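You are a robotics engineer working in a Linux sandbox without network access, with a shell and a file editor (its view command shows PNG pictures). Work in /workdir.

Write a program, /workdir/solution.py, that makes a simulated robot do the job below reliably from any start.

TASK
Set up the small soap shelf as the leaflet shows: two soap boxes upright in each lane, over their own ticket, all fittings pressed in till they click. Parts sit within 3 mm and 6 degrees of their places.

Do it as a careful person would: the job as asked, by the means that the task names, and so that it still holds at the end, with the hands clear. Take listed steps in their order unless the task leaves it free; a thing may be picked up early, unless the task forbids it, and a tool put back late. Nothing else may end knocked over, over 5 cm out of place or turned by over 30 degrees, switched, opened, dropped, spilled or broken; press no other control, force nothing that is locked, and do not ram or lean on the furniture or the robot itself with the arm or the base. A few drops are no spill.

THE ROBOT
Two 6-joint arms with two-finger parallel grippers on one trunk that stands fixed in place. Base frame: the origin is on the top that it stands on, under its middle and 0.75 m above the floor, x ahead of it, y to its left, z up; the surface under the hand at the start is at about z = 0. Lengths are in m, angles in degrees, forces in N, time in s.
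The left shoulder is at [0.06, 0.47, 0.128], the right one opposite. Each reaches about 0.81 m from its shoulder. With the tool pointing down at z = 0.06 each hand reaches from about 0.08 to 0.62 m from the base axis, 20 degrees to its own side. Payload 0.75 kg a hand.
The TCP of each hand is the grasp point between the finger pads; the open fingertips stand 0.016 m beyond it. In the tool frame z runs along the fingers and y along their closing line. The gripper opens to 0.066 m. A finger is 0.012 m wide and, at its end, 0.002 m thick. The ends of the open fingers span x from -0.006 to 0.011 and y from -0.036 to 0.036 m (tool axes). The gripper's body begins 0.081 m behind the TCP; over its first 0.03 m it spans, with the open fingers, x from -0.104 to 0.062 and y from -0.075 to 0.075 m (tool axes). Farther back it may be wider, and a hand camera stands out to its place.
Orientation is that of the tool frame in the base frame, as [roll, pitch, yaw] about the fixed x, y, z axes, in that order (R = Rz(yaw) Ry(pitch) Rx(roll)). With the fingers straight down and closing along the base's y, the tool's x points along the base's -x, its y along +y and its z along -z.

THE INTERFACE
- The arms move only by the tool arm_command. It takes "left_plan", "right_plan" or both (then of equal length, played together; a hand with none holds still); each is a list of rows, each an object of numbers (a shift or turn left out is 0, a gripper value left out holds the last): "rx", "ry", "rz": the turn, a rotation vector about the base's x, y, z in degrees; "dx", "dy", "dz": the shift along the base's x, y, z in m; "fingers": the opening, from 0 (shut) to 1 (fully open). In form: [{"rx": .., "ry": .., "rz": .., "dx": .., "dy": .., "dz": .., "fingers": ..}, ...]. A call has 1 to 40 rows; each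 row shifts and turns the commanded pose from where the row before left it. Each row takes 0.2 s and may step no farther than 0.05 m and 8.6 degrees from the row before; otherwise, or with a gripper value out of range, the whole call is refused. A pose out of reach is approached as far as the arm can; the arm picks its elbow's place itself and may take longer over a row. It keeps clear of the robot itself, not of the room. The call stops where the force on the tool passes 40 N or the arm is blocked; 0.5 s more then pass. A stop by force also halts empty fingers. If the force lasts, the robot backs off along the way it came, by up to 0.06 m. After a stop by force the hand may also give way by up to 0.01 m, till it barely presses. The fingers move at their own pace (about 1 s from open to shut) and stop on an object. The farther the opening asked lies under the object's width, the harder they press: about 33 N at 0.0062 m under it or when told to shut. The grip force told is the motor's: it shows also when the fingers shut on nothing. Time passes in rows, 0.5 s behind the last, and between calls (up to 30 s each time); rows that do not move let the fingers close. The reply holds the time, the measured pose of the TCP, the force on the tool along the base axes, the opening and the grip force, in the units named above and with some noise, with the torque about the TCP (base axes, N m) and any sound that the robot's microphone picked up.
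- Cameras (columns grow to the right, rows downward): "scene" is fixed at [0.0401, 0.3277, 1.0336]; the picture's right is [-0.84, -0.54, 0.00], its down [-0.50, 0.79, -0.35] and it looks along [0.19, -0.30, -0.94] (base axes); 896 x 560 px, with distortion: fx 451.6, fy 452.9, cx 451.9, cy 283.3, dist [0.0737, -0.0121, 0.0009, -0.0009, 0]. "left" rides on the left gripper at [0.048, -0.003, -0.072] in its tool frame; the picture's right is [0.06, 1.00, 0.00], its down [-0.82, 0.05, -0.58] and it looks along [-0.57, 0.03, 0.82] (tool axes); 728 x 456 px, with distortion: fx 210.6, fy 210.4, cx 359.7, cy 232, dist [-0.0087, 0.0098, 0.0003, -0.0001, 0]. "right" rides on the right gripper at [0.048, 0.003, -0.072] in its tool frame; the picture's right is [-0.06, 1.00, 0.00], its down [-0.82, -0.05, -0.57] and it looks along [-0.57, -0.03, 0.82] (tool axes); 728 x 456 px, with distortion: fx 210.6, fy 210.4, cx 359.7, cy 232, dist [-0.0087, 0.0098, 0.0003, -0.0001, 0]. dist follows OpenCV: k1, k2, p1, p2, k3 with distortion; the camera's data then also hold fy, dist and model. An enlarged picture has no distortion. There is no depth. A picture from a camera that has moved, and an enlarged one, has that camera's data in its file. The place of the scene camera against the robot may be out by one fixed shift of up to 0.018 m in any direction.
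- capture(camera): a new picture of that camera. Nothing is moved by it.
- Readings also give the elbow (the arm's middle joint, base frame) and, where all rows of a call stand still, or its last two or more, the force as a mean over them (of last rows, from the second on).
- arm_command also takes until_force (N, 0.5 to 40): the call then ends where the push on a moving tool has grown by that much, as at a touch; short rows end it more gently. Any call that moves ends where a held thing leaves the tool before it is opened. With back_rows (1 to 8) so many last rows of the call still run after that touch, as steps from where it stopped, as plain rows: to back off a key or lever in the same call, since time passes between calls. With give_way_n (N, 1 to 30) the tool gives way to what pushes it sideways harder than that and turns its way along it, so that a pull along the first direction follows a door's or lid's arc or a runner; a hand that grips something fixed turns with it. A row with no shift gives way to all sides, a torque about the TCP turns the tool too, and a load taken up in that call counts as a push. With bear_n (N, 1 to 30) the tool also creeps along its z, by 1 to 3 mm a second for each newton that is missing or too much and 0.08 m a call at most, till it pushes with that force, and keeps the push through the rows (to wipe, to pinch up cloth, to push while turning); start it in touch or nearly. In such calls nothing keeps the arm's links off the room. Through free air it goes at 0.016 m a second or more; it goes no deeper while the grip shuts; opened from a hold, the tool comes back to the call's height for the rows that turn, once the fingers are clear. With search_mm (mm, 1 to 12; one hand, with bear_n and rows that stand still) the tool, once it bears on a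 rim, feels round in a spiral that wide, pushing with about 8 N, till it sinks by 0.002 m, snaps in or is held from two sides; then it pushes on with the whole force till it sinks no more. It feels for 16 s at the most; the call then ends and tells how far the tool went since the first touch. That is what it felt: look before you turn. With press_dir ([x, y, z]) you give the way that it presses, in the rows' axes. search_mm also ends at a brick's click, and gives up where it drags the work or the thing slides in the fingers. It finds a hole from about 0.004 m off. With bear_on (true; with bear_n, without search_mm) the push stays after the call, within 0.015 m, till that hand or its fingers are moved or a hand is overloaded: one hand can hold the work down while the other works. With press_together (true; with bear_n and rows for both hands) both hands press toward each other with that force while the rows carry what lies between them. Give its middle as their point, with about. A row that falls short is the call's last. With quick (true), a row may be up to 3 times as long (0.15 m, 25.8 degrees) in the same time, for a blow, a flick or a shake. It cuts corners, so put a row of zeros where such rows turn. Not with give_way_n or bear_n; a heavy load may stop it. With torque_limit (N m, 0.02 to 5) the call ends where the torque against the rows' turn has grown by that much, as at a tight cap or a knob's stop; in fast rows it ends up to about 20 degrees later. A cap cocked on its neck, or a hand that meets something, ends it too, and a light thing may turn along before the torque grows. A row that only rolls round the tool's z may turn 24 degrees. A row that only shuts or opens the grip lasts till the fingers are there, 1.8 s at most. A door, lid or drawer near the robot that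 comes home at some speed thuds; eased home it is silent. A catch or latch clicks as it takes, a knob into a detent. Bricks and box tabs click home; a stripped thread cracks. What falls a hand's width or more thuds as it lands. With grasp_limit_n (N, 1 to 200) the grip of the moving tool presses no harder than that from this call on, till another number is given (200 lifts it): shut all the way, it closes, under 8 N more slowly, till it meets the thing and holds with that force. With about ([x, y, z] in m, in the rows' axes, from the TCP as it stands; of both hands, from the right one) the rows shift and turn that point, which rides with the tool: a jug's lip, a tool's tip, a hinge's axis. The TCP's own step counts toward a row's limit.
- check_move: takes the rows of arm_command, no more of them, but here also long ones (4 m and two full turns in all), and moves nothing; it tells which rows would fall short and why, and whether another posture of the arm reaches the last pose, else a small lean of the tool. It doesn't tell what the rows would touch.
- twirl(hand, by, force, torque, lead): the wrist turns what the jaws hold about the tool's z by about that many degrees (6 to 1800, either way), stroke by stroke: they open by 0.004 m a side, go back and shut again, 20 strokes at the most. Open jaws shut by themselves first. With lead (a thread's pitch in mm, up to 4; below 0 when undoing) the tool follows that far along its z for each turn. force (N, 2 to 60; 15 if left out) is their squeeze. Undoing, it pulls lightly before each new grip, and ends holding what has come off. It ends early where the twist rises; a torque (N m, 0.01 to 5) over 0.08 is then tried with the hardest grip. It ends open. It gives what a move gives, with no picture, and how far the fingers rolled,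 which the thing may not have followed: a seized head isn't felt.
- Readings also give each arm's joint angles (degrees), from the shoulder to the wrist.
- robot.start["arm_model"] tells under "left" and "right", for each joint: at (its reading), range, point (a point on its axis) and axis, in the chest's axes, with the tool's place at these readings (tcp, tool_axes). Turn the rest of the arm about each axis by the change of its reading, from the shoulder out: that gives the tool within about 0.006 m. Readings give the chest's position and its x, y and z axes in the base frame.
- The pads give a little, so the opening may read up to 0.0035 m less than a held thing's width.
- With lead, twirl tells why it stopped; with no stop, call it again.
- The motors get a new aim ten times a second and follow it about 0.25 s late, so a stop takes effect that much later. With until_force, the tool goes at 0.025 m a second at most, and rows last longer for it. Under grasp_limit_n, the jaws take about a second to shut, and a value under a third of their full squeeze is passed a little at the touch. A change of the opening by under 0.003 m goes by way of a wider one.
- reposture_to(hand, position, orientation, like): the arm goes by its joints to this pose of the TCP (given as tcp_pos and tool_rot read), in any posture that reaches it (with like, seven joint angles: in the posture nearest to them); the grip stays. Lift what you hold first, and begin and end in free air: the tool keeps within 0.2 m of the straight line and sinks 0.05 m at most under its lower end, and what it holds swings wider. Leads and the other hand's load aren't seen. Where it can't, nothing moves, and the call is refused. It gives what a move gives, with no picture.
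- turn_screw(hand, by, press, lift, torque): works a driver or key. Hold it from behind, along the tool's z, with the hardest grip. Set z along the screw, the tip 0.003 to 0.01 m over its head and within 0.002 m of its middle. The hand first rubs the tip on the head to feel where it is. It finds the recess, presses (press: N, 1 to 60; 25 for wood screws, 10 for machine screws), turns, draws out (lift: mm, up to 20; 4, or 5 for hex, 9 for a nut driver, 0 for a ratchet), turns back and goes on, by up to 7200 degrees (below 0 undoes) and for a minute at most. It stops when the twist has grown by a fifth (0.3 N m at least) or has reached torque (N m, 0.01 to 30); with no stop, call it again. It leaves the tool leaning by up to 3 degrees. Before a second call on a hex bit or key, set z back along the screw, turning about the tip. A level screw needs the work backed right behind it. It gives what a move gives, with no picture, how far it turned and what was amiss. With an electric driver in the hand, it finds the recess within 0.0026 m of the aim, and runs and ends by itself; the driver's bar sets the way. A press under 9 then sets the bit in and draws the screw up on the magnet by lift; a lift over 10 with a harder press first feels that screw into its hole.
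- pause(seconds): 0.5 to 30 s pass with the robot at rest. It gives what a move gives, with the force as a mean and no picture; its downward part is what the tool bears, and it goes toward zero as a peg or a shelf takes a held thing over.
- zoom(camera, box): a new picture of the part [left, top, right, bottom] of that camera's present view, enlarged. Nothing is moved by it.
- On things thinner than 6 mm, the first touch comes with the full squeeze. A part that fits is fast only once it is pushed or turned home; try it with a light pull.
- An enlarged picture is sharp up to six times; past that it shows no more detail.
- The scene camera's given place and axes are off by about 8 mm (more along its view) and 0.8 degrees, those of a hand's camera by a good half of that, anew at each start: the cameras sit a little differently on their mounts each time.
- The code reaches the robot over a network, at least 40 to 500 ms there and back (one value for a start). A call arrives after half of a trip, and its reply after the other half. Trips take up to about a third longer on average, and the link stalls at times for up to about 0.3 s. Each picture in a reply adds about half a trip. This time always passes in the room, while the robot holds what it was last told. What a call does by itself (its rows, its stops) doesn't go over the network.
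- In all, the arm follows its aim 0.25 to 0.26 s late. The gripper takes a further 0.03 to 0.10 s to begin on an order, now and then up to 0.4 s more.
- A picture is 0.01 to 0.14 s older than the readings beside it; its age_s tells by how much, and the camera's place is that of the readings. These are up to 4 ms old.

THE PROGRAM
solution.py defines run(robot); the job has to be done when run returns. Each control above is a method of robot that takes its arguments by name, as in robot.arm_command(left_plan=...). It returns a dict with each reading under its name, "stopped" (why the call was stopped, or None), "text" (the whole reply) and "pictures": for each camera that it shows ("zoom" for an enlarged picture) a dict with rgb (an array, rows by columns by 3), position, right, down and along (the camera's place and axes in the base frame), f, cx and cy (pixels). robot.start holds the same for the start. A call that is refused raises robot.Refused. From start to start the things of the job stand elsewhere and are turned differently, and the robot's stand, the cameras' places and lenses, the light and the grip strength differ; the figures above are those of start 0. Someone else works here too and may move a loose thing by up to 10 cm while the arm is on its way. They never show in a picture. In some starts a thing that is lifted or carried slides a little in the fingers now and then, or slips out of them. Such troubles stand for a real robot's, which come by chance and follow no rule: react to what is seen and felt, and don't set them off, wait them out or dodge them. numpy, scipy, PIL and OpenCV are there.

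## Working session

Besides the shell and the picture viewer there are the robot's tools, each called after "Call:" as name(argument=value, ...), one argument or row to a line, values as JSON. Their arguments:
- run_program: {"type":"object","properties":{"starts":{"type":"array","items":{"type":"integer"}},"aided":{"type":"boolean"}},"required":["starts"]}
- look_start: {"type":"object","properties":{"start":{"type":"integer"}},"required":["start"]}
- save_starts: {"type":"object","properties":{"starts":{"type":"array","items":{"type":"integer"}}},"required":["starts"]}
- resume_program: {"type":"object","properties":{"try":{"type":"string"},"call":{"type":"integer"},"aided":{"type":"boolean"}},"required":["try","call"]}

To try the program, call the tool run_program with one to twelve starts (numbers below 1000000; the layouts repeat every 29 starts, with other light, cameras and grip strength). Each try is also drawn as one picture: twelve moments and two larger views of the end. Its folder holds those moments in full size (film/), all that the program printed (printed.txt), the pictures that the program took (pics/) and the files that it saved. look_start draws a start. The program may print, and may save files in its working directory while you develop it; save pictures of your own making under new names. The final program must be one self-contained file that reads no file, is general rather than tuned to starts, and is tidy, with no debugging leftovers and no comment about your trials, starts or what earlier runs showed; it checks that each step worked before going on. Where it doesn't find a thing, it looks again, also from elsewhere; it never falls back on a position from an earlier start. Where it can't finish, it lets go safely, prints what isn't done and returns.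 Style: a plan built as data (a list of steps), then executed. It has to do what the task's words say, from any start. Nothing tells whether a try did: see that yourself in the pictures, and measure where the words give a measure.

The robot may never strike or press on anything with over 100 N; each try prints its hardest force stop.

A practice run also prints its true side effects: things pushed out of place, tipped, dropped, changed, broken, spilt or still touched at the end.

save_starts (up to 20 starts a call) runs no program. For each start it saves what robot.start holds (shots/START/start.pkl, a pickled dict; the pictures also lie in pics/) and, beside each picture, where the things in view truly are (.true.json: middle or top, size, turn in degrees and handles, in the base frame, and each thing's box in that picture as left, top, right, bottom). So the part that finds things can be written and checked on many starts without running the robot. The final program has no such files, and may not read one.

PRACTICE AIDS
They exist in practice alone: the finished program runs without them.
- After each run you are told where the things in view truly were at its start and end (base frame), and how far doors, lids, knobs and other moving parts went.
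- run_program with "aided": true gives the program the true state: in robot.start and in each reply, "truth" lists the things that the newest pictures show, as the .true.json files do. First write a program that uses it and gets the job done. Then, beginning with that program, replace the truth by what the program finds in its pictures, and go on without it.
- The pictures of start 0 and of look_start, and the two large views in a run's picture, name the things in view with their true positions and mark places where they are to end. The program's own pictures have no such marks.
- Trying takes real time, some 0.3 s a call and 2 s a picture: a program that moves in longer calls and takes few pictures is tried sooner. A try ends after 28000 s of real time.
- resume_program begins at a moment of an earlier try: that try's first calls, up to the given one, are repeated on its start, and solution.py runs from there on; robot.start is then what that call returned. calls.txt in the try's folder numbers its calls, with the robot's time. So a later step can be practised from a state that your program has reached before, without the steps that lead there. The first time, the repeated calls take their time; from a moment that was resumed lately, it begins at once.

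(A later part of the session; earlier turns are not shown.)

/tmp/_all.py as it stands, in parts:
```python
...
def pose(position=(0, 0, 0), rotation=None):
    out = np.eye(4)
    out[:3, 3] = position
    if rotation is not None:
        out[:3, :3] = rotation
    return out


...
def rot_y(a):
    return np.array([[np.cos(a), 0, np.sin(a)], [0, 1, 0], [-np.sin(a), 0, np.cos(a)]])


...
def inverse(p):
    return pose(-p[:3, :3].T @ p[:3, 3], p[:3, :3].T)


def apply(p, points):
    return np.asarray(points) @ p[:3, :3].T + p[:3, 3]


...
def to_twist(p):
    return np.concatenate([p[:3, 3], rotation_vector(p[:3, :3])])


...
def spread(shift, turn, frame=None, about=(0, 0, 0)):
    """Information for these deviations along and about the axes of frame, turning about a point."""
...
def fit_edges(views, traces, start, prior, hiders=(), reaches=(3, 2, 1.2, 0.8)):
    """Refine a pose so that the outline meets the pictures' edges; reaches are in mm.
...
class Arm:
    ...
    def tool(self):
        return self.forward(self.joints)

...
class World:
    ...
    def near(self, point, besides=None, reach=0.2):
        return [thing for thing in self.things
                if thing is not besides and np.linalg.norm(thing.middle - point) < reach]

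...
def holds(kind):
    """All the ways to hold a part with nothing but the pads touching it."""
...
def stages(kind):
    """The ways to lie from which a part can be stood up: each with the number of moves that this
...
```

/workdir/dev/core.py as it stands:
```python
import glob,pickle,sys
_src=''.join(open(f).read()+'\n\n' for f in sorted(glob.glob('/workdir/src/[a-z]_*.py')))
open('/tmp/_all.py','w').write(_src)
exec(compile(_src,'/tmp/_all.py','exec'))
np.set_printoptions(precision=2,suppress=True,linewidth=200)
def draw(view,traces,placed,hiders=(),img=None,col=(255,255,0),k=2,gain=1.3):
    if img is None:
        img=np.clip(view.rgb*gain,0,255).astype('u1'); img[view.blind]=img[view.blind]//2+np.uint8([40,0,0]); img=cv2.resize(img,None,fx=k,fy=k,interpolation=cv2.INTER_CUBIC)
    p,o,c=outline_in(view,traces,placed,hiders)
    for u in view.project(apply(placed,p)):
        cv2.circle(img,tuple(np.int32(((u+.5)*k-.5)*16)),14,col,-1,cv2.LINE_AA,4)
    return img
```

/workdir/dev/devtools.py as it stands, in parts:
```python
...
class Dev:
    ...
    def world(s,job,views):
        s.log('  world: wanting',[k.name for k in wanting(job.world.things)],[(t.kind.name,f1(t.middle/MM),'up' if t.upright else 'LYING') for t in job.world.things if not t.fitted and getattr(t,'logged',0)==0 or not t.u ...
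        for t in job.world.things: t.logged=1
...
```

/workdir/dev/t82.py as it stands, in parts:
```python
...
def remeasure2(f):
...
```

View /tmp/sheet.png

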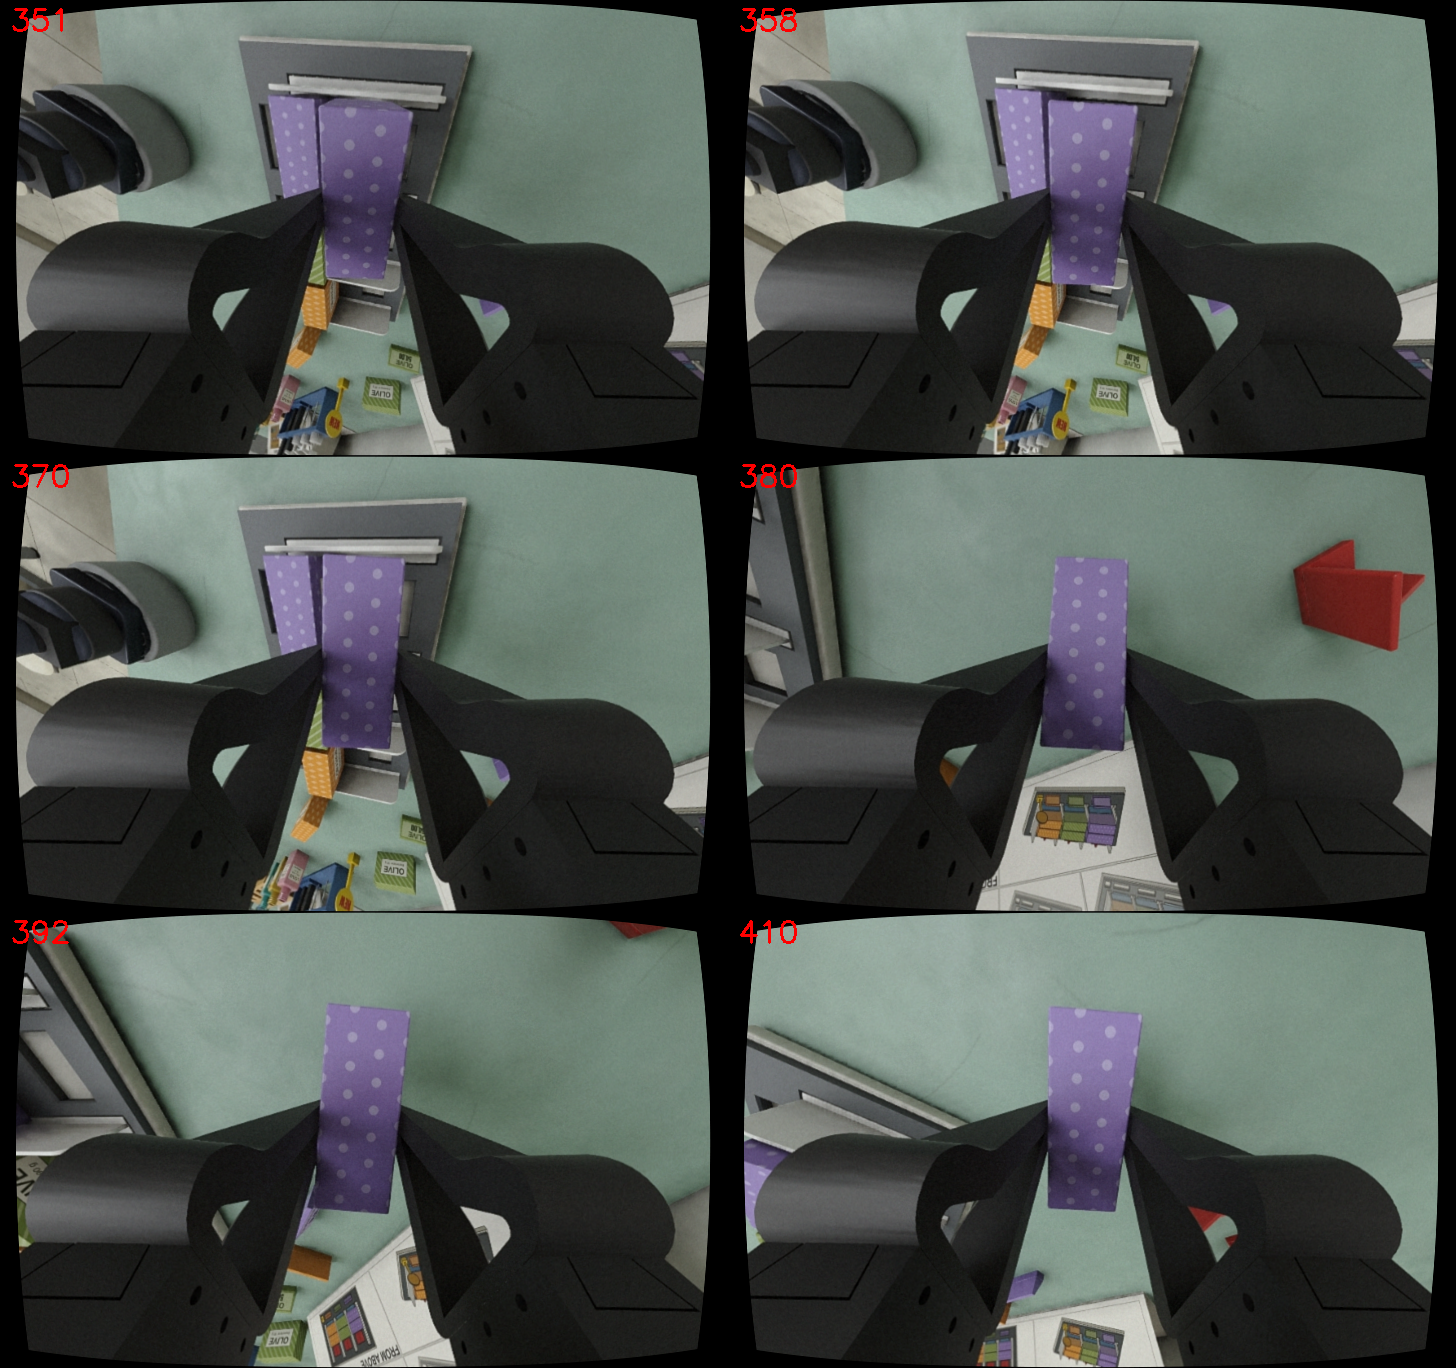

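```bash
cd /workdir/dev; cat t82.py; ls t8*.py t9*.py 2>/dev/null; cat load.py rec1.py; ls ../runs | sed 's/_start.*//' | uniq -c | tr '\n' ' '; ls ../runs/*/held*.pkl | wc -l
```

```text
from t56 import *
from t77 import err
import re
from multiprocessing import Pool
def nums(l,k=0): return np.array([float(x) for x in l.split('[')[k+1].split(']')[0].split()])
def one(a):
    f,corr=a
    d=pickle.load(open(f,'rb'))
    if not d['truth']: return
    d,v,load,fit=remeasure.__globals__['remeasure2'](f)
    e=err(d,load.thing,fit.pose)
    if e is None or fit.support<.6: return
    e=fit.pose[:3,:3]@e; B=d['base'][:3,:3]; c=B@corr[:3]
    fw=unit(-v.tool[:3,0]*(1,1,0)); sh=SHOULDER*(1,1 if d['side']=='left' else -1,1); r=unit((v.tool[:3,3]-sh)*(1,1,0))
    return dict(f=f,kind=d['kind'].split()[-1],e=e,c=c,fw=fw,r=r,side=d['side'],B=B,tool=v.tool,t=tw(v.tool@d['pose'],fit.pose),corr=corr)
import t56
def remeasure2(f):
    d=pickle.load(open(f,'rb')); v=heldview(d); run=os.path.dirname(f); n=int(f.split('held')[-1][:-4])
    st=max(k for k in (int(s.split('state')[-1][:-4]) for s in glob.glob(run+'/state*.pkl')) if k<=n)
    S=pickle.load(open(f'{run}/state{st}.pkl','rb')); W=World(); W.base=S['base']; W.things=[Thing(KIND[k],p,ft) for k,p,ft in S['things'] if ft]
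    K=KIND[d['kind']]; g=[g for g in K.grips if g.axis==d['grip'][0]][0]
    job=Job.__new__(Job); job.world=W; job.load=Load(None,Thing(K,np.eye(4)),g,d['pose'],[]); out={}
    DEV.held=lambda view,load,fit: out.update(fit=fit)
    job.measure_load(v); DEV.truth=d['truth']; DEV.job=job; DEV.tbase=None
    return d,v,job.load,out['fit']
t56.remeasure2=remeasure2
if __name__=='__main__':
    J=[]
    for run in sorted(glob.glob('../runs/03[027]_*')+glob.glob('../runs/043_*')):
        H=sorted(glob.glob(run+'/held*.pkl'),key=lambda f:int(f.split('held')[-1][:-4])); L=open(run+'/log.txt').read().split('\n')
        I=[i for i,l in enumerate(L) if l.startswith('  held')]
        if len(I)!=len(H): print('skip',run); continue
        J+=[(f,nums(L[i+1])) for f,i in zip(H,I) if L[i+1].startswith('  base')]
    with Pool(2) as p: R=[r for r in p.map(one,J,10) if r]
    pickle.dump(R,open('/tmp/held_eval2.pkl','wb')); print(len(R))
t8.py
t80.py
t81.py
t82.py
t83.py
t84.py
t9.py
t90.py
t91.py
t92.py
from core import *
import json,os
from PIL import Image
class Fake:
    def __init__(s,start): s.start=start
def pic(path):
    d=json.load(open(path+'.json')); d['rgb']=np.array(Image.open(path+'.png').convert('RGB')); return d
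def load(run,n,cal=True):
    st=pickle.load(open(f'/workdir/shots/{n}/start.pkl','rb'))
    arms=[Arm(Fake(st),s) for s in('left','right')]
    base=None
    if cal:
        base,c=pickle.load(open(run+'/cal.pkl','rb'))[:2]
        for a,cc in zip(arms,c): a.offsets,a.mount,a.gains=cc
    views=[]
    for f in sorted(glob.glob(run+'/pics/*.json')):
        b=os.path.basename(f)[:-5]
        if b.startswith('000') or 'scene' in b or 'true' in b: continue
        a=arms[0] if 'left' in b else arms[1]
        v=View(pic(f[:-5]),a.gains if a.gains is not None else (1,1,1)); v.read=a.backward(v.pose@inverse(a.usual_mount)); v.arm=a; v.opening=66; v.name=b; a.locate(v); views.append(v)
    return arms,base,views
def truth(n):
    out={}
    for c in('scene','left','right'):
        d=json.load(open(f'/workdir/shots/{n}/pics/000_{c}.true.json'))
        for t in d['things']: out[(t['name'],tuple(t['centre']))]=t
    return list(out.values())
from load import *
import sys
def recs(p):
    f=open(p,'rb'); out=[]
    while True:
        try: out.append(pickle.load(f))
        except EOFError: return out
def replay(run,start):
    st=pickle.load(open(f'/workdir/shots/{start}/start.pkl','rb'))
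    return st,recs(run+'/rec.pkl')
if __name__=='__main__':
    st,R=replay('/workdir/runs/013_start3',3)
    arms=[Arm(Fake(st),s) for s in('left','right')]
    a=arms[1]
    for n,k,kw,r,aims,dt in R:
        if k!='arm_command' or 'right_plan' not in kw: continue
        q0=a.read.copy(); aim0,slack0=aims[1]
        T=a.forward(aim0)
        for row in kw['right_plan']:
            T=pose(T[:3,3]+[row.get(x,0) for x in('dx','dy','dz')],cv2.Rodrigues(np.array([row.get(x,0.) for x in('rx','ry','rz')])*DEG)[0]@T[:3,:3])
        aim1=a.backward(T); a.note(r)
        print(n,len(kw['right_plan']),'daim',(aim1-aim0)/DEG,'dread',(a.read-q0)/DEG,'aim-read',(aim1-a.read)/DEG,'F',r['right_force'],'z %.1f'%(r['right_tcp_pos'][2]*1e3))
      1 002       1 003       2 004       7 005       1 006       2 007       1 008       1 009       6 010       1 011       1 012       1 013       1 014       1 015       1 016       4 017       4 018       4 019       1 020       1 021       1 022       1 023       1 024       1 025       1 026       1 027       1 028       1 029       4 030       1 031       4 032       8 033       8 034       3 035       1 036       8 037       1 039       1 040       1 041       1 042       8 043       1 044       1 045       1 046       8 047       1 048       9 049 1435
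```

```bash
cd /workdir/dev; cat t56.py t77.py; cat > t93.py <<'E'
from t82 import *
def wide(f):
    d,v,load,fit=remeasure2(f); held=d['pose']; K=load.thing.kind
    run=os.path.dirname(f); n=int(f.split('held')[-1][:-4]); hid=DEV.job.world.near(v.tool[:3,3],None,.3)
    print(f,'now %.2f %d'%(fit.support,fit.count),f1(tw(held,inverse(v.tool)@fit.pose)))
    for turn in (0,-10,10,-20,20,-30,30):
        h=pose(TIPS,rot_y(turn*DEG))@pose(-TIPS)@held
        prior=spread(np.array((8,.7,8))*MM,np.array((1.5,15,1.5))*DEG,h[:3,:3],apply(inverse(h),TIPS))
        ft=fit_edges([v],K.traces,v.tool@h,prior,hid,(6,4,3,2,1.2,.8)); t=to_twist(pose(-TIPS)@inverse(v.tool)@ft.pose@inverse(held)@pose(TIPS))
        print('   ',turn,'%.2f %d'%(ft.support,ft.count),f1(t/[MM,MM,MM,DEG,DEG,DEG]))
if __name__=='__main__':
    for c in sys.argv[2:]: wide(f'{sys.argv[1]}/held{c}.pkl')
E
python3 t93.py ../runs/049_start28 351 358 370 380 410
```

```text
from w import *
import sys,types
def heldview(d):
    v=View.__new__(View); v.raw=cv2.imdecode(d['rgb'],1); v.balance=np.float32([1,1,1]); v.focal,v.centre=d['focal'],d['centre']; v.size=np.array(v.rgb.shape[1::-1]); v.pose=d['cam']; v.tool=d['tool']
    v.blind=v.empty|(v.paint([(fingers(round(d['opening']),1.5),d['tool'])])>0); return v
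def remeasure(f):
    d=pickle.load(open(f,'rb')); v=heldview(d); run=os.path.dirname(f); n=int(f.split('held')[-1][:-4])
    st=max(k for k in (int(s.split('state')[-1][:-4]) for s in glob.glob(run+'/state*.pkl')) if k<=n)
    S=pickle.load(open(f'{run}/state{st}.pkl','rb')); W=World(); W.base=S['base']; W.things=[Thing(KIND[k],p,ft) for k,p,ft in S['things'] if ft]
    job=Job.__new__(Job); job.world=W; job.load=Load(None,Thing(KIND[d['kind']],np.eye(4)),None,d['pose'],[]); out={}
    DEV.held=lambda view,load,fit: out.update(fit=fit)
    job.measure_load(v); DEV.truth=d['truth']; DEV.job=job; DEV.tbase=None
    return d,v,job.load,out['fit']
if __name__=='__main__':
    for f in sys.argv[1:]:
        d,v,load,fit=remeasure(f); t=tw(v.tool@d['pose'],fit.pose)
        if fit.support<.7 or abs(t[4])>4: print(f[8:],d['kind'],f'{fit.support:.2f}',fit.count,f1(t),DEV.true(load.thing,fit.pose),flush=True)
from t56 import *
from multiprocessing import Pool
def err(d,thing,p):
    T=d['truth']
    if not T: return None
    T=T['things'] if isinstance(T,dict) else T
    tb=[flat(*t['centre'][:2],t['yaw']*DEG) for t in T if 'base' in t['name']]
    if not tb: return None
    p=tb[0]@inverse(d['base'])@p; m=apply(p,thing.kind.shape.middle)
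    T=[t for t in T if thing.kind.name.split()[-1] in t['name']]
    if not T: return None
    t=min(T,key=lambda t:np.linalg.norm(m-t['centre']))
    if np.linalg.norm(m-t['centre'])>.03: return None
    return (t['centre']-m)@p[:3,:3]/MM
def one(f):
    try: d,v,load,fit=remeasure(f)
    except Exception as e: return None
    if np.linalg.norm(v.tool[:2,3]-d['base'][:2,3])>.17: over=False
    else: over=True
    down=unit(v.tool[2,:3]*(-1,0,-1))*MM; hid=DEV.job.world.near(v.tool[:3,3],load.thing,.3); out=[]
    for far,sl,tu in((0,.9,2),(4.5,.9,2),(2.5,3,2),(9,.9,2)):
        held=pose(down*far)@d['pose']
        prior = spread(np.array((sl, 0.7, sl)) * MM, np.array((1.5, tu, 1.5)) * DEG, held[:3, :3],apply(inverse(held), TIPS))
        g=fit_edges([v],load.thing.kind.traces,v.tool@held,prior,hid)
        out.append((g.support,g.count,tw(v.tool@d['pose'],g.pose),err(d,load.thing,g.pose)))
    return f,d['kind'],over,(fit.support,fit.count,tw(v.tool@d['pose'],fit.pose),err(d,load.thing,fit.pose)),out
if __name__=='__main__':
    with Pool(4) as p: R=[r for r in p.map(one,sorted(glob.glob('../runs/*/held*.pkl')),10) if r]
    pickle.dump(R,open('/tmp/held_eval.pkl','wb')); print(len(R))
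../runs/049_start28/held351.pkl now 0.93 110 [0.5 0.5 -1.4 0.0 0.2 -0.0]
    0 0.94 111 [0.7 -0.5 1.2 0.1 -0.2 -0.0]
    -10 0.84 68 [2.0 -0.2 1.5 -0.1 -4.1 0.6]
    10 0.94 111 [0.7 -0.5 1.2 0.1 -0.2 -0.0]
    -20 0.84 67 [2.0 -0.2 1.6 -0.2 -4.3 0.6]
    20 0.94 111 [0.7 -0.5 1.1 0.1 -0.2 -0.0]
    -30 0.84 67 [1.9 -0.2 1.8 -0.2 -4.6 0.7]
    30 0.94 111 [0.7 -0.5 1.1 0.1 -0.2 -0.0]
../runs/049_start28/held358.pkl now 0.87 102 [-1.0 0.2 3.8 -0.6 2.7 1.6]
    0 0.97 77 [-0.2 -0.1 -0.8 -0.1 -9.3 -0.3]
    -10 0.97 77 [-0.4 0.0 -0.5 -0.0 -10.0 -0.1]
    10 0.96 77 [-0.1 -0.1 -1.1 -0.2 -8.8 -0.4]
    -20 0.96 76 [-0.5 0.1 -0.2 0.0 -10.6 0.0]
    20 0.95 76 [0.0 -0.2 -1.6 -0.4 -7.8 -0.6]
    -30 0.95 77 [-0.5 0.1 -0.1 0.0 -10.9 0.1]
    30 0.96 76 [0.3 -0.2 -2.1 -0.6 -6.8 -0.8]
../runs/049_start28/held370.pkl now 0.80 92 [0.2 -0.2 2.4 -0.5 -0.4 1.6]
    0 0.78 90 [0.2 -0.0 -2.6 -0.4 0.4 -1.7]
    -10 0.86 71 [-3.1 0.5 3.0 0.5 -14.8 1.5]
    10 0.80 92 [0.2 0.0 -2.6 -0.6 0.3 -1.7]
    -20 0.88 73 [-3.4 0.6 3.4 0.5 -17.1 1.7]
    20 0.78 90 [0.3 0.0 -2.8 -0.8 0.4 -1.7]
    -30 0.87 72 [-3.6 0.7 3.5 0.4 -18.8 2.0]
    30 0.79 92 [0.2 0.1 -2.7 -0.9 0.4 -1.7]
../runs/049_start28/held380.pkl now 0.44 75 [-0.0 0.0 0.5 -1.0 0.0 -1.1]
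    0 0.45 78 [-0.0 -0.6 -0.7 -1.3 0.2 1.1]
    -10 0.89 85 [-5.2 0.2 1.8 0.2 -39.1 4.7]
    10 0.46 79 [0.0 -0.6 -0.8 -1.1 0.2 1.2]
    -20 0.96 90 [-5.0 0.3 1.4 -0.4 -39.9 4.7]
    20 0.42 64 [-8.6 -0.7 -9.3 -1.9 30.6 0.0]
    -30 0.97 90 [-5.0 0.5 1.3 -0.8 -40.2 4.5]
    30 0.43 66 [-8.6 -0.9 -10.1 -1.9 31.8 0.0]
../runs/049_start28/held410.pkl now 0.60 100 [-0.9 -0.0 -0.9 0.3 0.5 0.4]
    0 0.59 99 [-0.6 0.2 0.7 0.3 -0.4 -0.4]
    -10 1.00 98 [-5.2 0.7 5.4 1.7 -13.2 2.7]
    10 0.59 98 [-0.7 0.2 0.8 0.3 -0.6 -0.3]
    -20 1.00 98 [-5.1 0.8 5.3 1.5 -13.3 2.7]
    20 0.35 51 [-5.8 0.2 -6.3 0.4 25.9 0.4]
    -30 1.00 98 [-5.2 0.8 5.4 1.4 -13.3 2.7]
    30 0.37 55 [-5.8 0.3 -7.1 0.3 27.2 0.5]
```

```bash
cd /workdir/dev; cat > t94.py <<'E'
from w import *
for K in [BOXES['olive'],DIVIDER,FENCE,STOP,TICKETS['olive'],FLAG]:
    print(K.name,len(holds(K)))
    st=stages(K)
    for r in K.shape.rests:
        s=[x for x in st if x[0] is r]
        print('   up',np.round(r[2,:3],2),'top %.0f'%(apply(r,K.shape.corners)[:,2].max()/MM),'moves',s[0][1] if s else None,len(s[0][2]) if s else '', sorted({h.grip.tips for h in s[0][2]}) if s else '')
E
python3 t94.py; grep -h -i -E "slid|left the|slip" ../runs/0[34]*/printed.txt | sed -E 's/At the (lavender|olive|orange) /At the /; s/ at -?[0-9.]+, -?[0-9.]+ mm on the base//; s/(lavender|olive|orange) //' | cut -c1-110 | sort | uniq -c | sort -rn | head -20
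```

```text
olive box 552
   up [0. 0. 1.] top 52 moves 0 0 []
   up [1. 0. 0.] top 76 moves 1 35 [(-28, 0, 40), (-12, 0, 30), (-12, 0, 38), (0, 0, 30), (0, 0, 38), (0, 0, 40), (12, 0, 30), (12, 0, 38), (28, 0, 40)]
   up [-0.  1. -0.] top 30 moves 2 6 [(0, 0, 26)]
   up [-0. -1.  0.] top 30 moves 2 6 [(0, 0, 26)]
   up [-1.  0.  0.] top 76 moves 1 35 [(-28, 0, 40), (-12, 0, 30), (-12, 0, 38), (0, 0, 30), (0, 0, 38), (0, 0, 40), (12, 0, 30), (12, 0, 38), (28, 0, 40)]
   up [ 0.  0. -1.] top 52 moves 2 8 [(0, 0, 22)]
divider 196
   up [0. 0. 1.] top 46 moves 0 0 []
   up [ 0.99 -0.   -0.14] top 15 moves None  
   up [-0.99 -0.   -0.14] top 15 moves None  
front fence 66
   up [0. 0. 1.] top 27 moves 0 0 []
   up [-0.    0.96 -0.27] top 15 moves None  
   up [ 0.   -0.96 -0.27] top 15 moves None  
back stop 156
   up [0. 0. 1.] top 56 moves 0 0 []
   up [1. 0. 0.] top 44 moves 1 7 [(0, 0, 26), (14, -12.5, 40)]
   up [-0.  1. -0.] top 28 moves 1 7 [(0, 7.5, 29), (0, 9, 37)]
   up [-0. -1. -0.] top 28 moves None  
   up [-1. -0. -0.] top 44 moves 1 7 [(-14, -12.5, 40), (0, 0, 26)]
olive ticket 184
   up [0. 0. 1.] top 31 moves 0 0 []
   up [1. 0. 0.] top 54 moves None  
   up [-0. -1. -0.] top 16 moves 1 2 [(0, 1, 12)]
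   up [-1. -0. -0.] top 54 moves None  
   up [-0.    0.89 -0.45] top 18 moves None  
flag 158
   up [0. 0. 1.] top 104 moves 0 0 []
   up [ 0.99 -0.    0.14] top 43 moves 1 15 [(0, 0, 24), (0, 0, 36), (0, 0, 50)]
   up [-0.99 -0.    0.14] top 43 moves 1 15 [(0, 0, 24), (0, 0, 36), (0, 0, 50)]
   up [ 0.   1.  -0.1] top 22 moves 1 1 [(0, 0, 10)]
   up [-0.  -1.  -0.1] top 22 moves 1 1 [(0, 0, 10)]
     28 At the box: the box has slid in the fingers.
     10 At the back stop: the back stop has slid in the fingers.
      7 At the ticket: the ticket has slid in the fingers.
      6 At the flag: the flag has slid in the fingers.
      3 At the divider: the divider has slid in the fingers.
      3 At the box: stopped in row 1 (right hand): the held thing left the tool.
      2 At the box: stopped in row 9 (right hand): the held thing left the tool.
      2 At the box: stopped in row 8 (right hand): the held thing left the tool.
      2 At the box: stopped in row 7 (right hand): the held thing left the tool.
      1 At the divider: stopped in row 5 (right hand): the held thing left the tool.
      1 At the box: stopped in row 22 (right hand): the held thing left the tool.
      1 At the box: stopped in row 10 (left hand): the held thing left the tool.
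```

```bash
cd /workdir/runs; for f in 0[34]*/log.txt; do awk -v f=$f '/^#/{m=$0; held=0} /^  held/{held=1} /TROUBLE.*left the tool/{split(m,a," "); sub(/.*; open/,"open"); sub(/ mm on the base/,"",m); sub(/from \[[^]]*\]/,"",m); print substr(f,1,12), m, "held=" held, $0}' $f; done | cut -c1-220; sed -n '/#2 /,/#4 /p' 049_start26/log.txt | head -60
```

```text
030_start11/ #13 call 311 t=616 the orange box at 84, -18.6 right final  tips (0, 0, 30) slant 0/0 held=0 open 0.0 tips [171.3 -200.7 73.0]
032_start11/ #15 call 367 t=672 the olive box at 0, 13.5 right final  tips (0, 0, 38) slant 30/32 held=0 open 0.0 tips [501.8 -165.4 80.7]
043_start60/ #13 call 350 t=685 the orange box at 84, 13.5 right final  tips (0, 0, 38) slant 5/13 held=0 open 0.0 tips [251.1 -302.3 164.0]
043_start61/ #12 call 299 t=674 the orange box at 84, -18 right final  tips (0, 0, 30) slant 0/0 held=0 open 0.0 tips [222.6 0.4 76.3]
043_start61/ #16 call 392 t=810 the olive box at 0, 13.5 right RELAY to [140.0 -60.0 0.0]  tips (0, 0, 30) slant 0/0 held=0 open 0.0 tips [139.9 -62.1 74.5]
047_start65/ #10 call 245 t=488 the olive box at 0, -18 right final  tips (-12, 0, 30) slant 10/10 held=0 open 0.0 tips [551.3 -261.5 73.9]
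047_start68/ #13 call 369 t=735 the olive box at 0, 13.5 right final  tips (0, 0, 38) slant 10/16 held=1 open 0.0 tips [364.2 -6.2 108.9]
047_start68/ #14 call 396 t=515 the olive box at 0, 13.5 left RELAY to [140.0 -60.0 0.0]  tips (0, 0, 38) slant 16/20 held=0 open 0.0 tips [353.4 0.0 122.5]
049_start26/ #5 call 153 t=294 the divider at 126, 14 right final  tips (0, 0, 18) slant 0/0 held=1 open 0.0 tips [350.7 -134.2 58.8]
#2 call 99 t=224 the divider at -42, 14 mm on the base left final from [295.7 399.6 23.0] tips (0, 0, 18) slant 0/0
  seen 1.00 203 [-0.1 -0.4 -0.1 0.1 0.0 -0.4]
    at [0.1 -0.5 0.0] [-0.1 -0.0 -0.1] F [0.3 -0.2 2.5] 
    at [-0.2 -0.2 -0.1] [-0.2 -0.0 -0.2] F [0.8 1.2 2.9] 
    at [0.5 0.6 0.6] [0.4 0.1 0.3] F [-0.8 0.5 2.0] 
  gripped 2.0 of 3 F 26.9
  held 0.73 99 [-0.0 -0.1 -0.2 0.0 -0.0 0.6] open 2.0
  base 0.71 469 [0.0 -0.6 -0.8 -0.0 -0.1 -0.0]
    at [-0.1 0.3 0.9] [-0.2 0.1 0.2] F [2.3 1.5 1.8] 
    at [0.1 -0.1 0.3] [0.2 0.1 -0.2] F [2.3 1.1 1.4] 
    at [-0.4 0.1 0.5] [-0.1 0.1 0.0] F [0.2 0.6 2.8] 
    >> call 113 arm_command  : snap
    at [-0.5 0.5 -0.5] [-0.1 -0.1 0.0] F [2.1 2.2 9.8] 
    at [-0.5 0.5 -0.5] [-0.1 -0.1 0.0] F [4.2 2.4 10.1] 
    at [-0.2 -0.2 -0.6] [-0.2 -0.2 0.0] F [1.5 1.6 -1.1] released
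#3 call 116 t=198 the divider at 42, 14 mm on the base right final from [168.6 102.8 23.0] tips (0, 0, 18) slant 15/15
  seen 1.00 227 [-0.9 1.3 0.1 0.2 -0.0 -0.5]
    at [0.9 0.3 -1.3] [-0.1 0.7 0.2] F [-9.6 0.9 -0.4] 
    at [0.2 0.4 1.5] [0.3 0.1 0.1] F [9.5 -1.1 -1.8] 
    at [-0.9 -1.1 0.3] [-0.1 0.1 0.2] F [-2.1 0.0 1.8] 
  gripped 2.0 of 3 F 26.5
  held 0.93 155 [-0.1 0.0 -0.3 0.4 0.8 0.3] open 2.0
  base 0.69 472 [-0.1 -0.6 -0.6 -0.1 0.1 0.0]
    at [-0.5 -0.3 -0.2] [-0.3 -0.2 0.2] F [-2.0 1.1 1.3] 
    at [0.3 -0.1 0.7] [0.2 0.3 -0.1] F [-1.8 0.7 1.3] 
    at [-0.5 0.4 -0.2] [0.2 0.3 -0.0] F [-2.0 0.7 3.1] 
    at [-0.1 0.4 -0.4] [0.1 0.1 -0.0] F [1.0 -0.0 2.6] 
    >> call 132 arm_command  : snap
    at [-0.2 0.7 -1.1] [-0.3 0.4 -0.1] F [-6.7 7.6 5.1] 
    at [-0.4 0.8 -1.3] [-0.3 0.4 -0.1] F [-4.5 3.7 3.0] 
    at [0.0 1.0 -1.3] [-0.3 0.3 -0.1] F [1.7 -1.2 -1.2] released
#4 call 135 t=256 the divider at 126, 14 mm on the base left RELAY to [140.0 60.0 0.0] from [269.8 274.1 23.0] tips (0, 0, 18) slant 0/0
```

```bash
cd /workdir/runs; sed -n '/#5 /,$p' 049_start26/log.txt | cut -c1-260 | head -50; sed -n '/#3 /,$p' 049_start22/log.txt | cut -c1-260 | head -64
```

```text
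#5 call 153 t=294 the divider at 126, 14 mm on the base right final from [140.0 60.0 23.0] tips (0, 0, 18) slant 0/0
  seen 1.00 227 [0.5 1.6 -0.0 -0.1 -0.1 0.1]
    at [-0.5 0.4 3.4] [-0.0 -0.1 0.0] F [-2.2 0.5 2.8] 
    at [-0.4 -0.4 1.2] [-0.0 -0.1 0.1] F [-2.1 0.2 1.5] 
    at [0.6 -1.0 -3.3] [-0.1 0.0 0.1] F [-3.4 0.2 1.3] 
    at [0.1 -0.1 -0.1] [0.1 -0.0 0.2] F [1.2 0.2 0.3] 
  gripped 2.0 of 3 F 27.2
  held 0.84 107 [0.6 -0.8 0.0 -0.4 -1.3 0.2] open 2.0
  base 0.61 461 [0.6 -0.5 -1.0 -0.1 0.0 0.1]
    >> call 166 arm_command stopped in row 5 (right hand): the held thing left the tool; the commanded pose is now the : snap
  TROUBLE at call 166: stopped in row 5 (right hand): the held thing left the tool; open 0.0 tips [350.7 -134.2 58.8]
    tumbled divider [-86.4 -265.8 33.1] [-0.1 0.2 1.0] 0.63
    tumbled divider [-87.3 -267.1 34.8] [0.4 0.1 0.9] 0.62
    tumbled divider [-60.5 -268.8 44.8] [1.0 0.0 -0.1] 0.64
    tumbled divider [-66.9 -267.3 42.1] [1.0 0.1 -0.2] 0.65
    tumbled divider [-69.3 -266.2 40.4] [1.0 0.1 -0.2] 0.64
    tumbled divider [-34.7 -276.8 63.3] [1.0 0.1 -0.1] 0.62
    tumbled divider [-53.1 -273.1 58.0] [0.9 -0.0 0.4] 0.65
  world: wanting ['divider'] []
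  world: wanting [] [('divider', '[-116.7 -252.4 4.7]', 'LYING')]
  TROUBLE at call 199: no divider can be brought to its place; open 65.9 tips [360.8 -286.7 155.7]
  world: wanting ['divider'] []
  world: wanting ['divider'] []
  world: wanting [] [('divider', '[634.5 -704.6 4.7]', 'LYING')]
  TROUBLE at call 274: no divider can be brought to its place; open 65.9 tips [357.4 -406.4 292.6]
  world: wanting [] [('divider', '[634.5 -704.6 4.7]', 'LYING')]
  TROUBLE at call 284: no divider can be brought to its place; open 65.9 tips [585.1 -669.2 198.7]
  world: wanting [] [('divider', '[634.5 -704.6 4.7]', 'LYING')]
  TROUBLE at call 294: no divider can be brought to its place; open 65.9 tips [546.7 -575.4 160.7]
  world: wanting [] [('divider', '[634.5 -704.6 4.7]', 'LYING')]
  TROUBLE at call 304: no divider can be brought to its place; open 65.9 tips [531.7 -594.9 166.6]
  world: wanting [] [('divider', '[634.5 -704.6 4.7]', 'LYING')]
  TROUBLE at call 314: no divider can be brought to its place; open 65.9 tips [539.2 -597.0 171.0]
  world: wanting [] [('divider', '[634.5 -704.6 4.7]', 'LYING')]
  TROUBLE at call 324: no divider can be brought to its place; open 65.9 tips [585.1 -669.9 198.0]
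  world: wanting [] [('divider', '[634.5 -704.6 4.7]', 'LYING')]
  TROUBLE at call 334: no divider can be brought to its place; open 65.9 tips [546.5 -574.9 160.9]
  world: wanting [] [('divider', '[634.5 -704.6 4.7]', 'LYING')]
  TROUBLE at call 344: no divider can be brought to its place; open 65.9 tips [532.6 -595.3 166.3]
#3 call 117 t=258 the divider at -42, 14 mm on the base left final from [276.9 320.3 23.0] tips (0, 0, 18) slant 0/0
  seen 1.00 206 [1.4 -0.2 -0.0 0.2 -0.2 0.2]
    at [1.1 0.3 0.5] [0.0 -0.0 -0.3] F [1.0 -0.0 2.3] 
    at [0.6 -0.4 0.9] [0.2 -0.1 -0.1] F [0.5 0.9 2.7] 
    at [0.0 -0.1 0.1] [-0.1 0.1 0.1] F [0.5 0.5 2.7] 
  gripped 1.9 of 3 F 33.3
  held 0.75 102 [-0.2 0.3 0.2 0.1 -0.0 1.1] open 1.9
  base 0.73 501 [-0.0 -0.4 -0.6 -0.0 0.0 0.1]
    at [-0.8 -0.3 2.0] [0.0 -0.1 0.2] F [1.7 1.4 1.3] 
    at [-0.0 0.6 1.6] [0.0 -0.1 0.2] F [1.9 0.2 1.5] 
    at [0.2 0.7 0.7] [0.1 -0.1 0.1] F [0.6 0.8 5.0] 
    >> call 131 arm_command  : snap
    at [-0.4 0.4 -0.1] [0.0 -0.1 0.1] F [0.3 0.7 9.4] 
    at [-0.4 0.4 -0.2] [0.0 -0.1 0.1] F [2.6 2.7 15.6] 
    at [-1.0 0.2 0.7] [-0.2 0.1 0.1] F [-2.5 -1.3 -1.2] released
#4 call 134 t=284 the divider at 42, 14 mm on the base left final from [381.1 237.8 23.0] tips (0, 0, 18) slant 10/10
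  seen 1.00 206 [-0.0 0.0 -0.2 0.2 -0.2 -0.8]
    at [0.3 -0.6 0.3] [0.3 0.0 -0.2] F [0.1 0.9 3.0] 
    at [-1.1 0.3 0.0] [-0.1 -0.2 0.1] F [0.5 1.5 2.2] 
    at [0.2 -0.2 -0.8] [-0.1 0.2 0.0] F [0.2 1.0 2.0] 
  gripped 1.9 of 3 F 32.9
  held 0.89 117 [-0.2 -0.3 -0.1 0.5 -0.2 0.4] open 1.9
  base 0.72 496 [-0.0 -0.2 -0.8 -0.0 -0.0 0.0]
    at [-0.9 0.1 1.1] [-0.4 0.2 -0.0] F [2.9 2.8 1.4] 
    at [0.7 0.4 1.8] [0.2 -0.3 -0.1] F [1.6 1.9 2.0] 
    at [0.7 0.5 5.9] [0.4 -0.4 0.1] F [-4.0 -3.0 9.9] 
    >> call 148 arm_command  : snap
    wiggle
    at [0.0 -0.2 0.7] [0.4 0.0 0.1] F [0.4 -0.5 6.1] 
    at [-0.6 -0.5 0.0] [0.4 0.1 0.1] F [3.9 2.7 8.5] 
    at [-1.1 0.3 0.3] [0.6 0.3 0.0] F [7.1 4.4 0.6] released
#5 call 151 t=234 the divider at 126, 14 mm on the base right final from [119.2 175.4 23.0] tips (0, 30, 18) slant 20/20
  seen 0.96 231 [-0.6 3.0 0.0 -0.1 -0.0 0.1]
    at [0.1 0.1 5.0] [0.0 0.5 0.0] F [-10.8 -0.1 0.8] 
    at [-0.5 0.2 0.1] [0.2 0.9 0.1] F [-11.5 0.4 -0.8] 
    at [-0.5 -1.2 0.4] [-0.2 0.5 0.2] F [-2.1 -0.9 2.2] 
    at [1.4 -0.1 -2.5] [-0.1 -0.3 -0.1] F [8.9 -1.1 0.2] 
  gripped 1.9 of 3 F 32.9
    >> call 162 arm_command  : pop
  held 0.30 41 [-1.3 0.8 -0.4 0.1 -0.6 0.2] open 2.6
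  base 0.52 440 [0.7 0.1 -0.5 0.1 -0.1 0.1]
    >> call 164 arm_command stopped in row 6 (right hand): the force on the tool passed its limit at 42 N (the reading 
  TROUBLE at call 164: stopped in row 6 (right hand): the force on the tool passed its limit at 42 N (the readings are from after the stop); open 3.5 tips [368.9 -64.9 109.1]
  held 0.71 54 [-0.5 1.7 1.0 7.4 -0.2 0.3] open 2.9
  TROUBLE at call 168: the divider has slid in the fingers; open 2.9 tips [365.3 -65.5 108.8]
  held 0.29 24 [0.3 -0.0 -0.4 0.7 -0.8 -0.6] open 2.9
  base 0.49 328 [0.8 -0.2 -0.5 -0.1 -0.1 0.1]
    >> call 172 arm_command stopped in row 6 (right hand): the force on the tool passed its limit at 49 N (the reading 
  TROUBLE at call 172: stopped in row 6 (right hand): the force on the tool passed its limit at 49 N (the readings are from after the stop); open 2.6 tips [369.6 -68.7 78.1]
  held 0.24 18 [0.1 -0.2 0.3 -0.5 0.3 -0.3] open 1.9
  base 0.50 333 [0.7 -0.4 -0.3 -0.1 -0.1 0.1]
    >> call 177 arm_command stopped in row 4 (right hand): the force on the tool passed its limit at 44 N (the reading 
  TROUBLE at call 177: stopped in row 4 (right hand): the force on the tool passed its limit at 44 N (the readings are from after the stop); open 1.9 tips [366.4 -68.3 84.5]
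  held 0.32 25 [0.0 -0.1 0.2 0.1 0.6 -0.4] open 1.9
    at [-8.3 1.2 32.4] [0.0 3.3 -0.0] F [0.2 -0.7 20.7] 
  TROUBLE at call 182: the hand has met something on its way down; open 1.9 tips [140.1 158.0 63.6]
  held 0.43 33 [0.4 0.1 -0.6 0.7 -0.4 -0.2] open 1.9
    at [1.4 2.1 -1.0] [-0.3 -1.5 -0.3] F [0.6 1.2 6.4] 
    at [0.7 -0.0 -1.6] [-0.2 -0.1 -0.2] F [-0.9 0.8 6.5] 
    at [-2.1 -0.0 2.6] [0.1 0.6 -0.0] F [2.9 0.4 13.1] 
    at [-2.1 -0.0 2.6] [0.1 0.6 -0.0] F [2.9 0.4 13.1] 
    at [-2.4 -0.1 2.7] [0.2 0.7 -0.1] F [2.7 1.4 15.3] 
    at [-2.3 -2.1 1.5] [0.3 0.5 0.0] F [0.2 -0.2 2.1] released
#6 call 192 t=395 the divider at 126, 14 mm on the base right final from [180.0 180.0 23.0] tips (0, 0, 18) slant 30/30
```

```bash
cd /workdir/runs; head -30 049_start27/log.txt | cut -c1-300; cat 049_start27/printed.txt | head -20; head -20 049_start23/log.txt | cut -c1-300; ls 049_start27 | grep state; ls ../shots
```

```text
  TROUBLE at call 81: no divider can be brought to its place; open 66.0 tips [365.7 401.4 287.9]
  world: wanting [] [('lavender box', '[475.7 -323.7 25.9]', 'up'), ('lavender ticket', '[447.4 38.5 15.5]', 'up'), ('lavender box', '[62.8 -202.8 25.9]', 'up'), ('olive box', '[149.1 -68.1 25.9]', 'up'), ('olive box', '[220.1 -297.9 25.9]', 'up'), ('orange ticket', '[111.4 60.7 15.5]', 'up'), ('ora
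  TROUBLE at call 92: no divider can be brought to its place; open 66.0 tips [200.9 401.1 170.8]
  world: wanting [] [('divider', '[618.5 -717.5 4.7]', 'LYING')]
  TROUBLE at call 102: no divider can be brought to its place; open 66.0 tips [222.2 312.7 141.9]
  world: wanting [] [('divider', '[618.5 -717.5 4.7]', 'LYING')]
  TROUBLE at call 112: no divider can be brought to its place; open 66.0 tips [272.0 236.6 190.5]
  world: wanting [] [('divider', '[618.5 -717.5 4.7]', 'LYING')]
  TROUBLE at call 122: no divider can be brought to its place; open 66.0 tips [444.2 281.9 173.2]
  world: wanting [] [('divider', '[618.5 -717.5 4.7]', 'LYING')]
  TROUBLE at call 132: no divider can be brought to its place; open 66.0 tips [200.3 402.4 172.2]
  world: wanting [] [('divider', '[618.5 -717.5 4.7]', 'LYING')]
  TROUBLE at call 142: no divider can be brought to its place; open 66.0 tips [220.0 269.1 200.3]
  world: wanting [] [('divider', '[618.5 -717.5 4.7]', 'LYING')]
  TROUBLE at call 152: no divider can be brought to its place; open 66.0 tips [270.8 239.2 189.5]
  world: wanting [] [('divider', '[256.2 450.3 23.0]', 'up')]
#1 call 162 t=493 the divider at -126, 14 mm on the base left final from [304.1 307.4 23.0] tips (0, 0, 18) slant 0/0
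  seen 0.98 223 [0.6 -0.3 -0.0 0.0 0.0 0.2]
    at [-0.2 0.1 2.1] [-0.3 -0.1 0.0] F [0.6 -0.1 2.6] 
    at [-0.1 -0.3 -0.0] [0.1 -0.1 0.0] F [-0.2 0.5 2.2] 
    at [-0.1 -0.5 -0.0] [0.2 -0.2 -0.1] F [0.5 0.4 2.2] 
  gripped 1.8 of 3 F 32.5
  held 0.81 121 [0.0 -0.4 -0.0 -0.3 0.1 -0.1] open 1.8
  base 0.88 423 [-0.5 -0.2 -0.1 -0.1 0.0 -0.1]
    at [-0.9 2.1 0.2] [-0.1 -0.2 0.2] F [1.2 0.9 1.5] 
    at [-1.7 1.5 -1.1] [-0.0 0.4 0.3] F [-1.2 -1.5 0.5] 
    at [2.0 1.2 0.7] [-0.1 0.1 0.0] F [-4.9 -4.1 -1.5] 
    at [-0.2 -0.6 -0.3] [-0.5 0.6 -0.2] F [1.4 0.5 0.3] 
    at [0.0 -1.2 1.3] [-0.2 -0.1 -0.0] F [1.6 0.7 1.3] 
    at [0.1 0.1 0.7] [-0.0 -0.2 0.0] F [-0.2 0.1 2.7] 
At the divider at -126, 14 mm on the base: no divider can be brought to its place.
At the divider at -126, 14 mm on the base: no divider can be brought to its place.
At the divider at -126, 14 mm on the base: no divider can be brought to its place.
At the divider at -126, 14 mm on the base: no divider can be brought to its place.
At the divider at -126, 14 mm on the base: no divider can be brought to its place.
At the divider at -126, 14 mm on the base: no divider can be brought to its place.
At the divider at -126, 14 mm on the base: no divider can be brought to its place.
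At the divider at -126, 14 mm on the base: no divider can be brought to its place.
20 of 20 parts are in place.
cpu 218
#1 call 81 t=151 the divider at -126, 14 mm on the base left final from [396.1 377.5 23.0] tips (0, 0, 18) slant 5/5
  seen 1.00 204 [-0.1 1.0 -0.1 0.2 -0.3 0.3]
    at [-0.8 0.3 1.1] [0.2 0.1 0.1] F [0.2 0.0 2.2] 
    at [0.3 0.1 0.1] [-0.1 -0.0 -0.1] F [0.8 1.2 1.7] 
    at [0.1 0.2 1.6] [0.2 0.0 -0.1] F [1.1 1.0 3.0] 
  gripped 2.0 of 3 F 20.6
  held 0.85 111 [-0.0 0.0 -0.1 0.2 -0.2 0.3] open 2.0
  base 0.87 444 [-0.1 -0.6 0.1 -0.2 0.1 -0.0]
    at [0.3 0.3 0.3] [-0.0 -0.1 -0.2] F [0.7 0.7 2.3] 
    at [0.2 0.4 0.0] [0.1 -0.1 -0.1] F [0.9 1.3 1.1] 
    >> call 95 arm_command  : snap
    at [0.2 0.5 0.3] [0.3 -0.1 -0.0] F [2.5 3.0 2.1] 
    at [0.3 0.7 0.0] [0.3 -0.2 0.1] F [1.1 0.5 3.2] 
    at [0.3 0.8 0.0] [0.3 -0.2 0.1] F [-0.7 -0.6 -1.4] released
#2 call 98 t=239 the divider at -42, 14 mm on the base left final from [217.6 325.9 23.0] tips (0, 0, 18) slant 5/5
  seen 1.00 228 [-0.1 0.3 0.0 -0.1 -0.0 -0.7]
    at [0.4 0.5 -0.4] [-0.1 0.1 -0.2] F [0.3 0.0 3.1] 
    at [-0.4 0.0 0.3] [-0.0 0.1 0.1] F [-0.3 0.7 2.7] 
    at [0.5 -0.2 -0.1] [-0.0 -0.3 -0.3] F [0.9 0.7 2.9] 
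  gripped 2.0 of 3 F 19.4
state162.pkl
state182.pkl
state203.pkl
state221.pkl
state238.pkl
state255.pkl
state274.pkl
state292.pkl
state314.pkl
state337.pkl
state367.pkl
state398.pkl
state437.pkl
state476.pkl
state507.pkl
state525.pkl
state542.pkl
state559.pkl
state579.pkl
state602.pkl
state622.pkl
state642.pkl
0
1
10
11
12
13
14
15
16
17
18
19
2
3
39
4
42
45
47
5
6
7
8
9
```

Call:
save_starts(
  starts=[20,21,22,23,24,25,26,27,28],
)

```text
shots/20: start.pkl, pics/000_scene.true.json, pics/000_right.true.json, pics/000_left.true.json
shots/21: start.pkl, pics/000_scene.true.json, pics/000_right.true.json, pics/000_left.true.json
shots/22: start.pkl, pics/000_scene.true.json, pics/000_right.true.json, pics/000_left.true.json
shots/23: start.pkl, pics/000_scene.true.json, pics/000_right.true.json, pics/000_left.true.json
shots/24: start.pkl, pics/000_scene.true.json, pics/000_right.true.json, pics/000_left.true.json
shots/25: start.pkl, pics/000_scene.true.json, pics/000_right.true.json, pics/000_left.true.json
shots/26: start.pkl, pics/000_scene.true.json, pics/000_right.true.json, pics/000_left.true.json
shots/27: start.pkl, pics/000_scene.true.json, pics/000_right.true.json, pics/000_left.true.json
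shots/28: start.pkl, pics/000_scene.true.json, pics/000_right.true.json, pics/000_left.true.json
```

```bash
cd /workdir/dev; cat t90.py | head -40; echo ----; cat t92.py | head -30; echo; cat core.py; ls ../runs/049_start27/pics | head -8; ls ../runs/049_start27/pics | wc -l; grep -l "def survey_views\|sweep" *.py
```

```text
from w import *
job=state('../runs/047_start67/state496.pkl',67%29)
W=job.world
print('base',W.base[:3,3],np.degrees(np.arctan2(W.base[1,0],W.base[0,0])))
for t in W.loose: print(t.kind.name,np.round(t.middle*1000),np.round(np.degrees(np.arctan2(t.pose[1,0],t.pose[0,0]))),t.upright)
print([s.corners.min(0).round(3) for s in [W.room]])
stops=[t for t in W.loose if t.kind is STOP]
far=max(stops,key=lambda t:t.middle[1])
oth=[t for t in stops if t is not far][0]
W2=W.having([t for t in W.things if t is not far]+[Thing(STOP,W.base@PLAN[14].seat,True)])
opts=take_options(W2,job.arms,oth,oth.pose)
print(len(opts)); explain(W2,opts,14)
print('seat'); so=seat_options(W2,job.arms,oth,PLAN[15],holds(STOP)); print(len(so)); explain(W2,so,14)
for s in W.room.solids: print(np.round(s.corners.min(0)*1000) if hasattr(s,'corners') else s, np.round(s.corners.max(0)*1000) if hasattr(s,'corners') else '')
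explain(W2,opts,49)
----
from w import *
import time
job=state('../runs/047_start67/state496.pkl',67%29)
W=job.world
far=max([t for t in W.loose if t.kind is STOP],key=lambda t:t.middle[1])
far.pose=W.base@PLAN[14].seat; far.fitted=True
oth=[t for t in W.loose if t.kind is STOP][0]
for W.caution in (1,.7,.4):
    t0=time.time()
    opts=take_options(W,job.arms,oth,oth.pose); print(W.caution,len(opts)); 
    for o in sorted(opts,key=lambda o:o.cost)[:4]: print('  ',o.hold.grip.tips,round(o.strain,1),round(o.cost,1),slant(o.way[-1]@o.hold.tool),slant(o.way[-1]@np.diag([1,-1,-1,1])),o.opening)
    m=next_move(W,job.arms,PLAN[15]); print(m and (m.hold.grip.tips,m.way[-1][:3,3],m.step),time.time()-t0)

import glob,pickle,sys
_src=''.join(open(f).read()+'\n\n' for f in sorted(glob.glob('/workdir/src/[a-z]_*.py')))
open('/tmp/_all.py','w').write(_src)
exec(compile(_src,'/tmp/_all.py','exec'))
np.set_printoptions(precision=2,suppress=True,linewidth=200)
def draw(view,traces,placed,hiders=(),img=None,col=(255,255,0),k=2,gain=1.3):
    if img is None:
        img=np.clip(view.rgb*gain,0,255).astype('u1'); img[view.blind]=img[view.blind]//2+np.uint8([40,0,0]); img=cv2.resize(img,None,fx=k,fy=k,interpolation=cv2.INTER_CUBIC)
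    p,o,c=outline_in(view,traces,placed,hiders)
    for u in view.project(apply(placed,p)):
        cv2.circle(img,tuple(np.int32(((u+.5)*k-.5)*16)),14,col,-1,cv2.LINE_AA,4)
    return img
000_left.json
000_left.png
000_right.json
000_right.png
000_scene.json
000_scene.png
005_left.json
005_left.png
252
survey0.py
```

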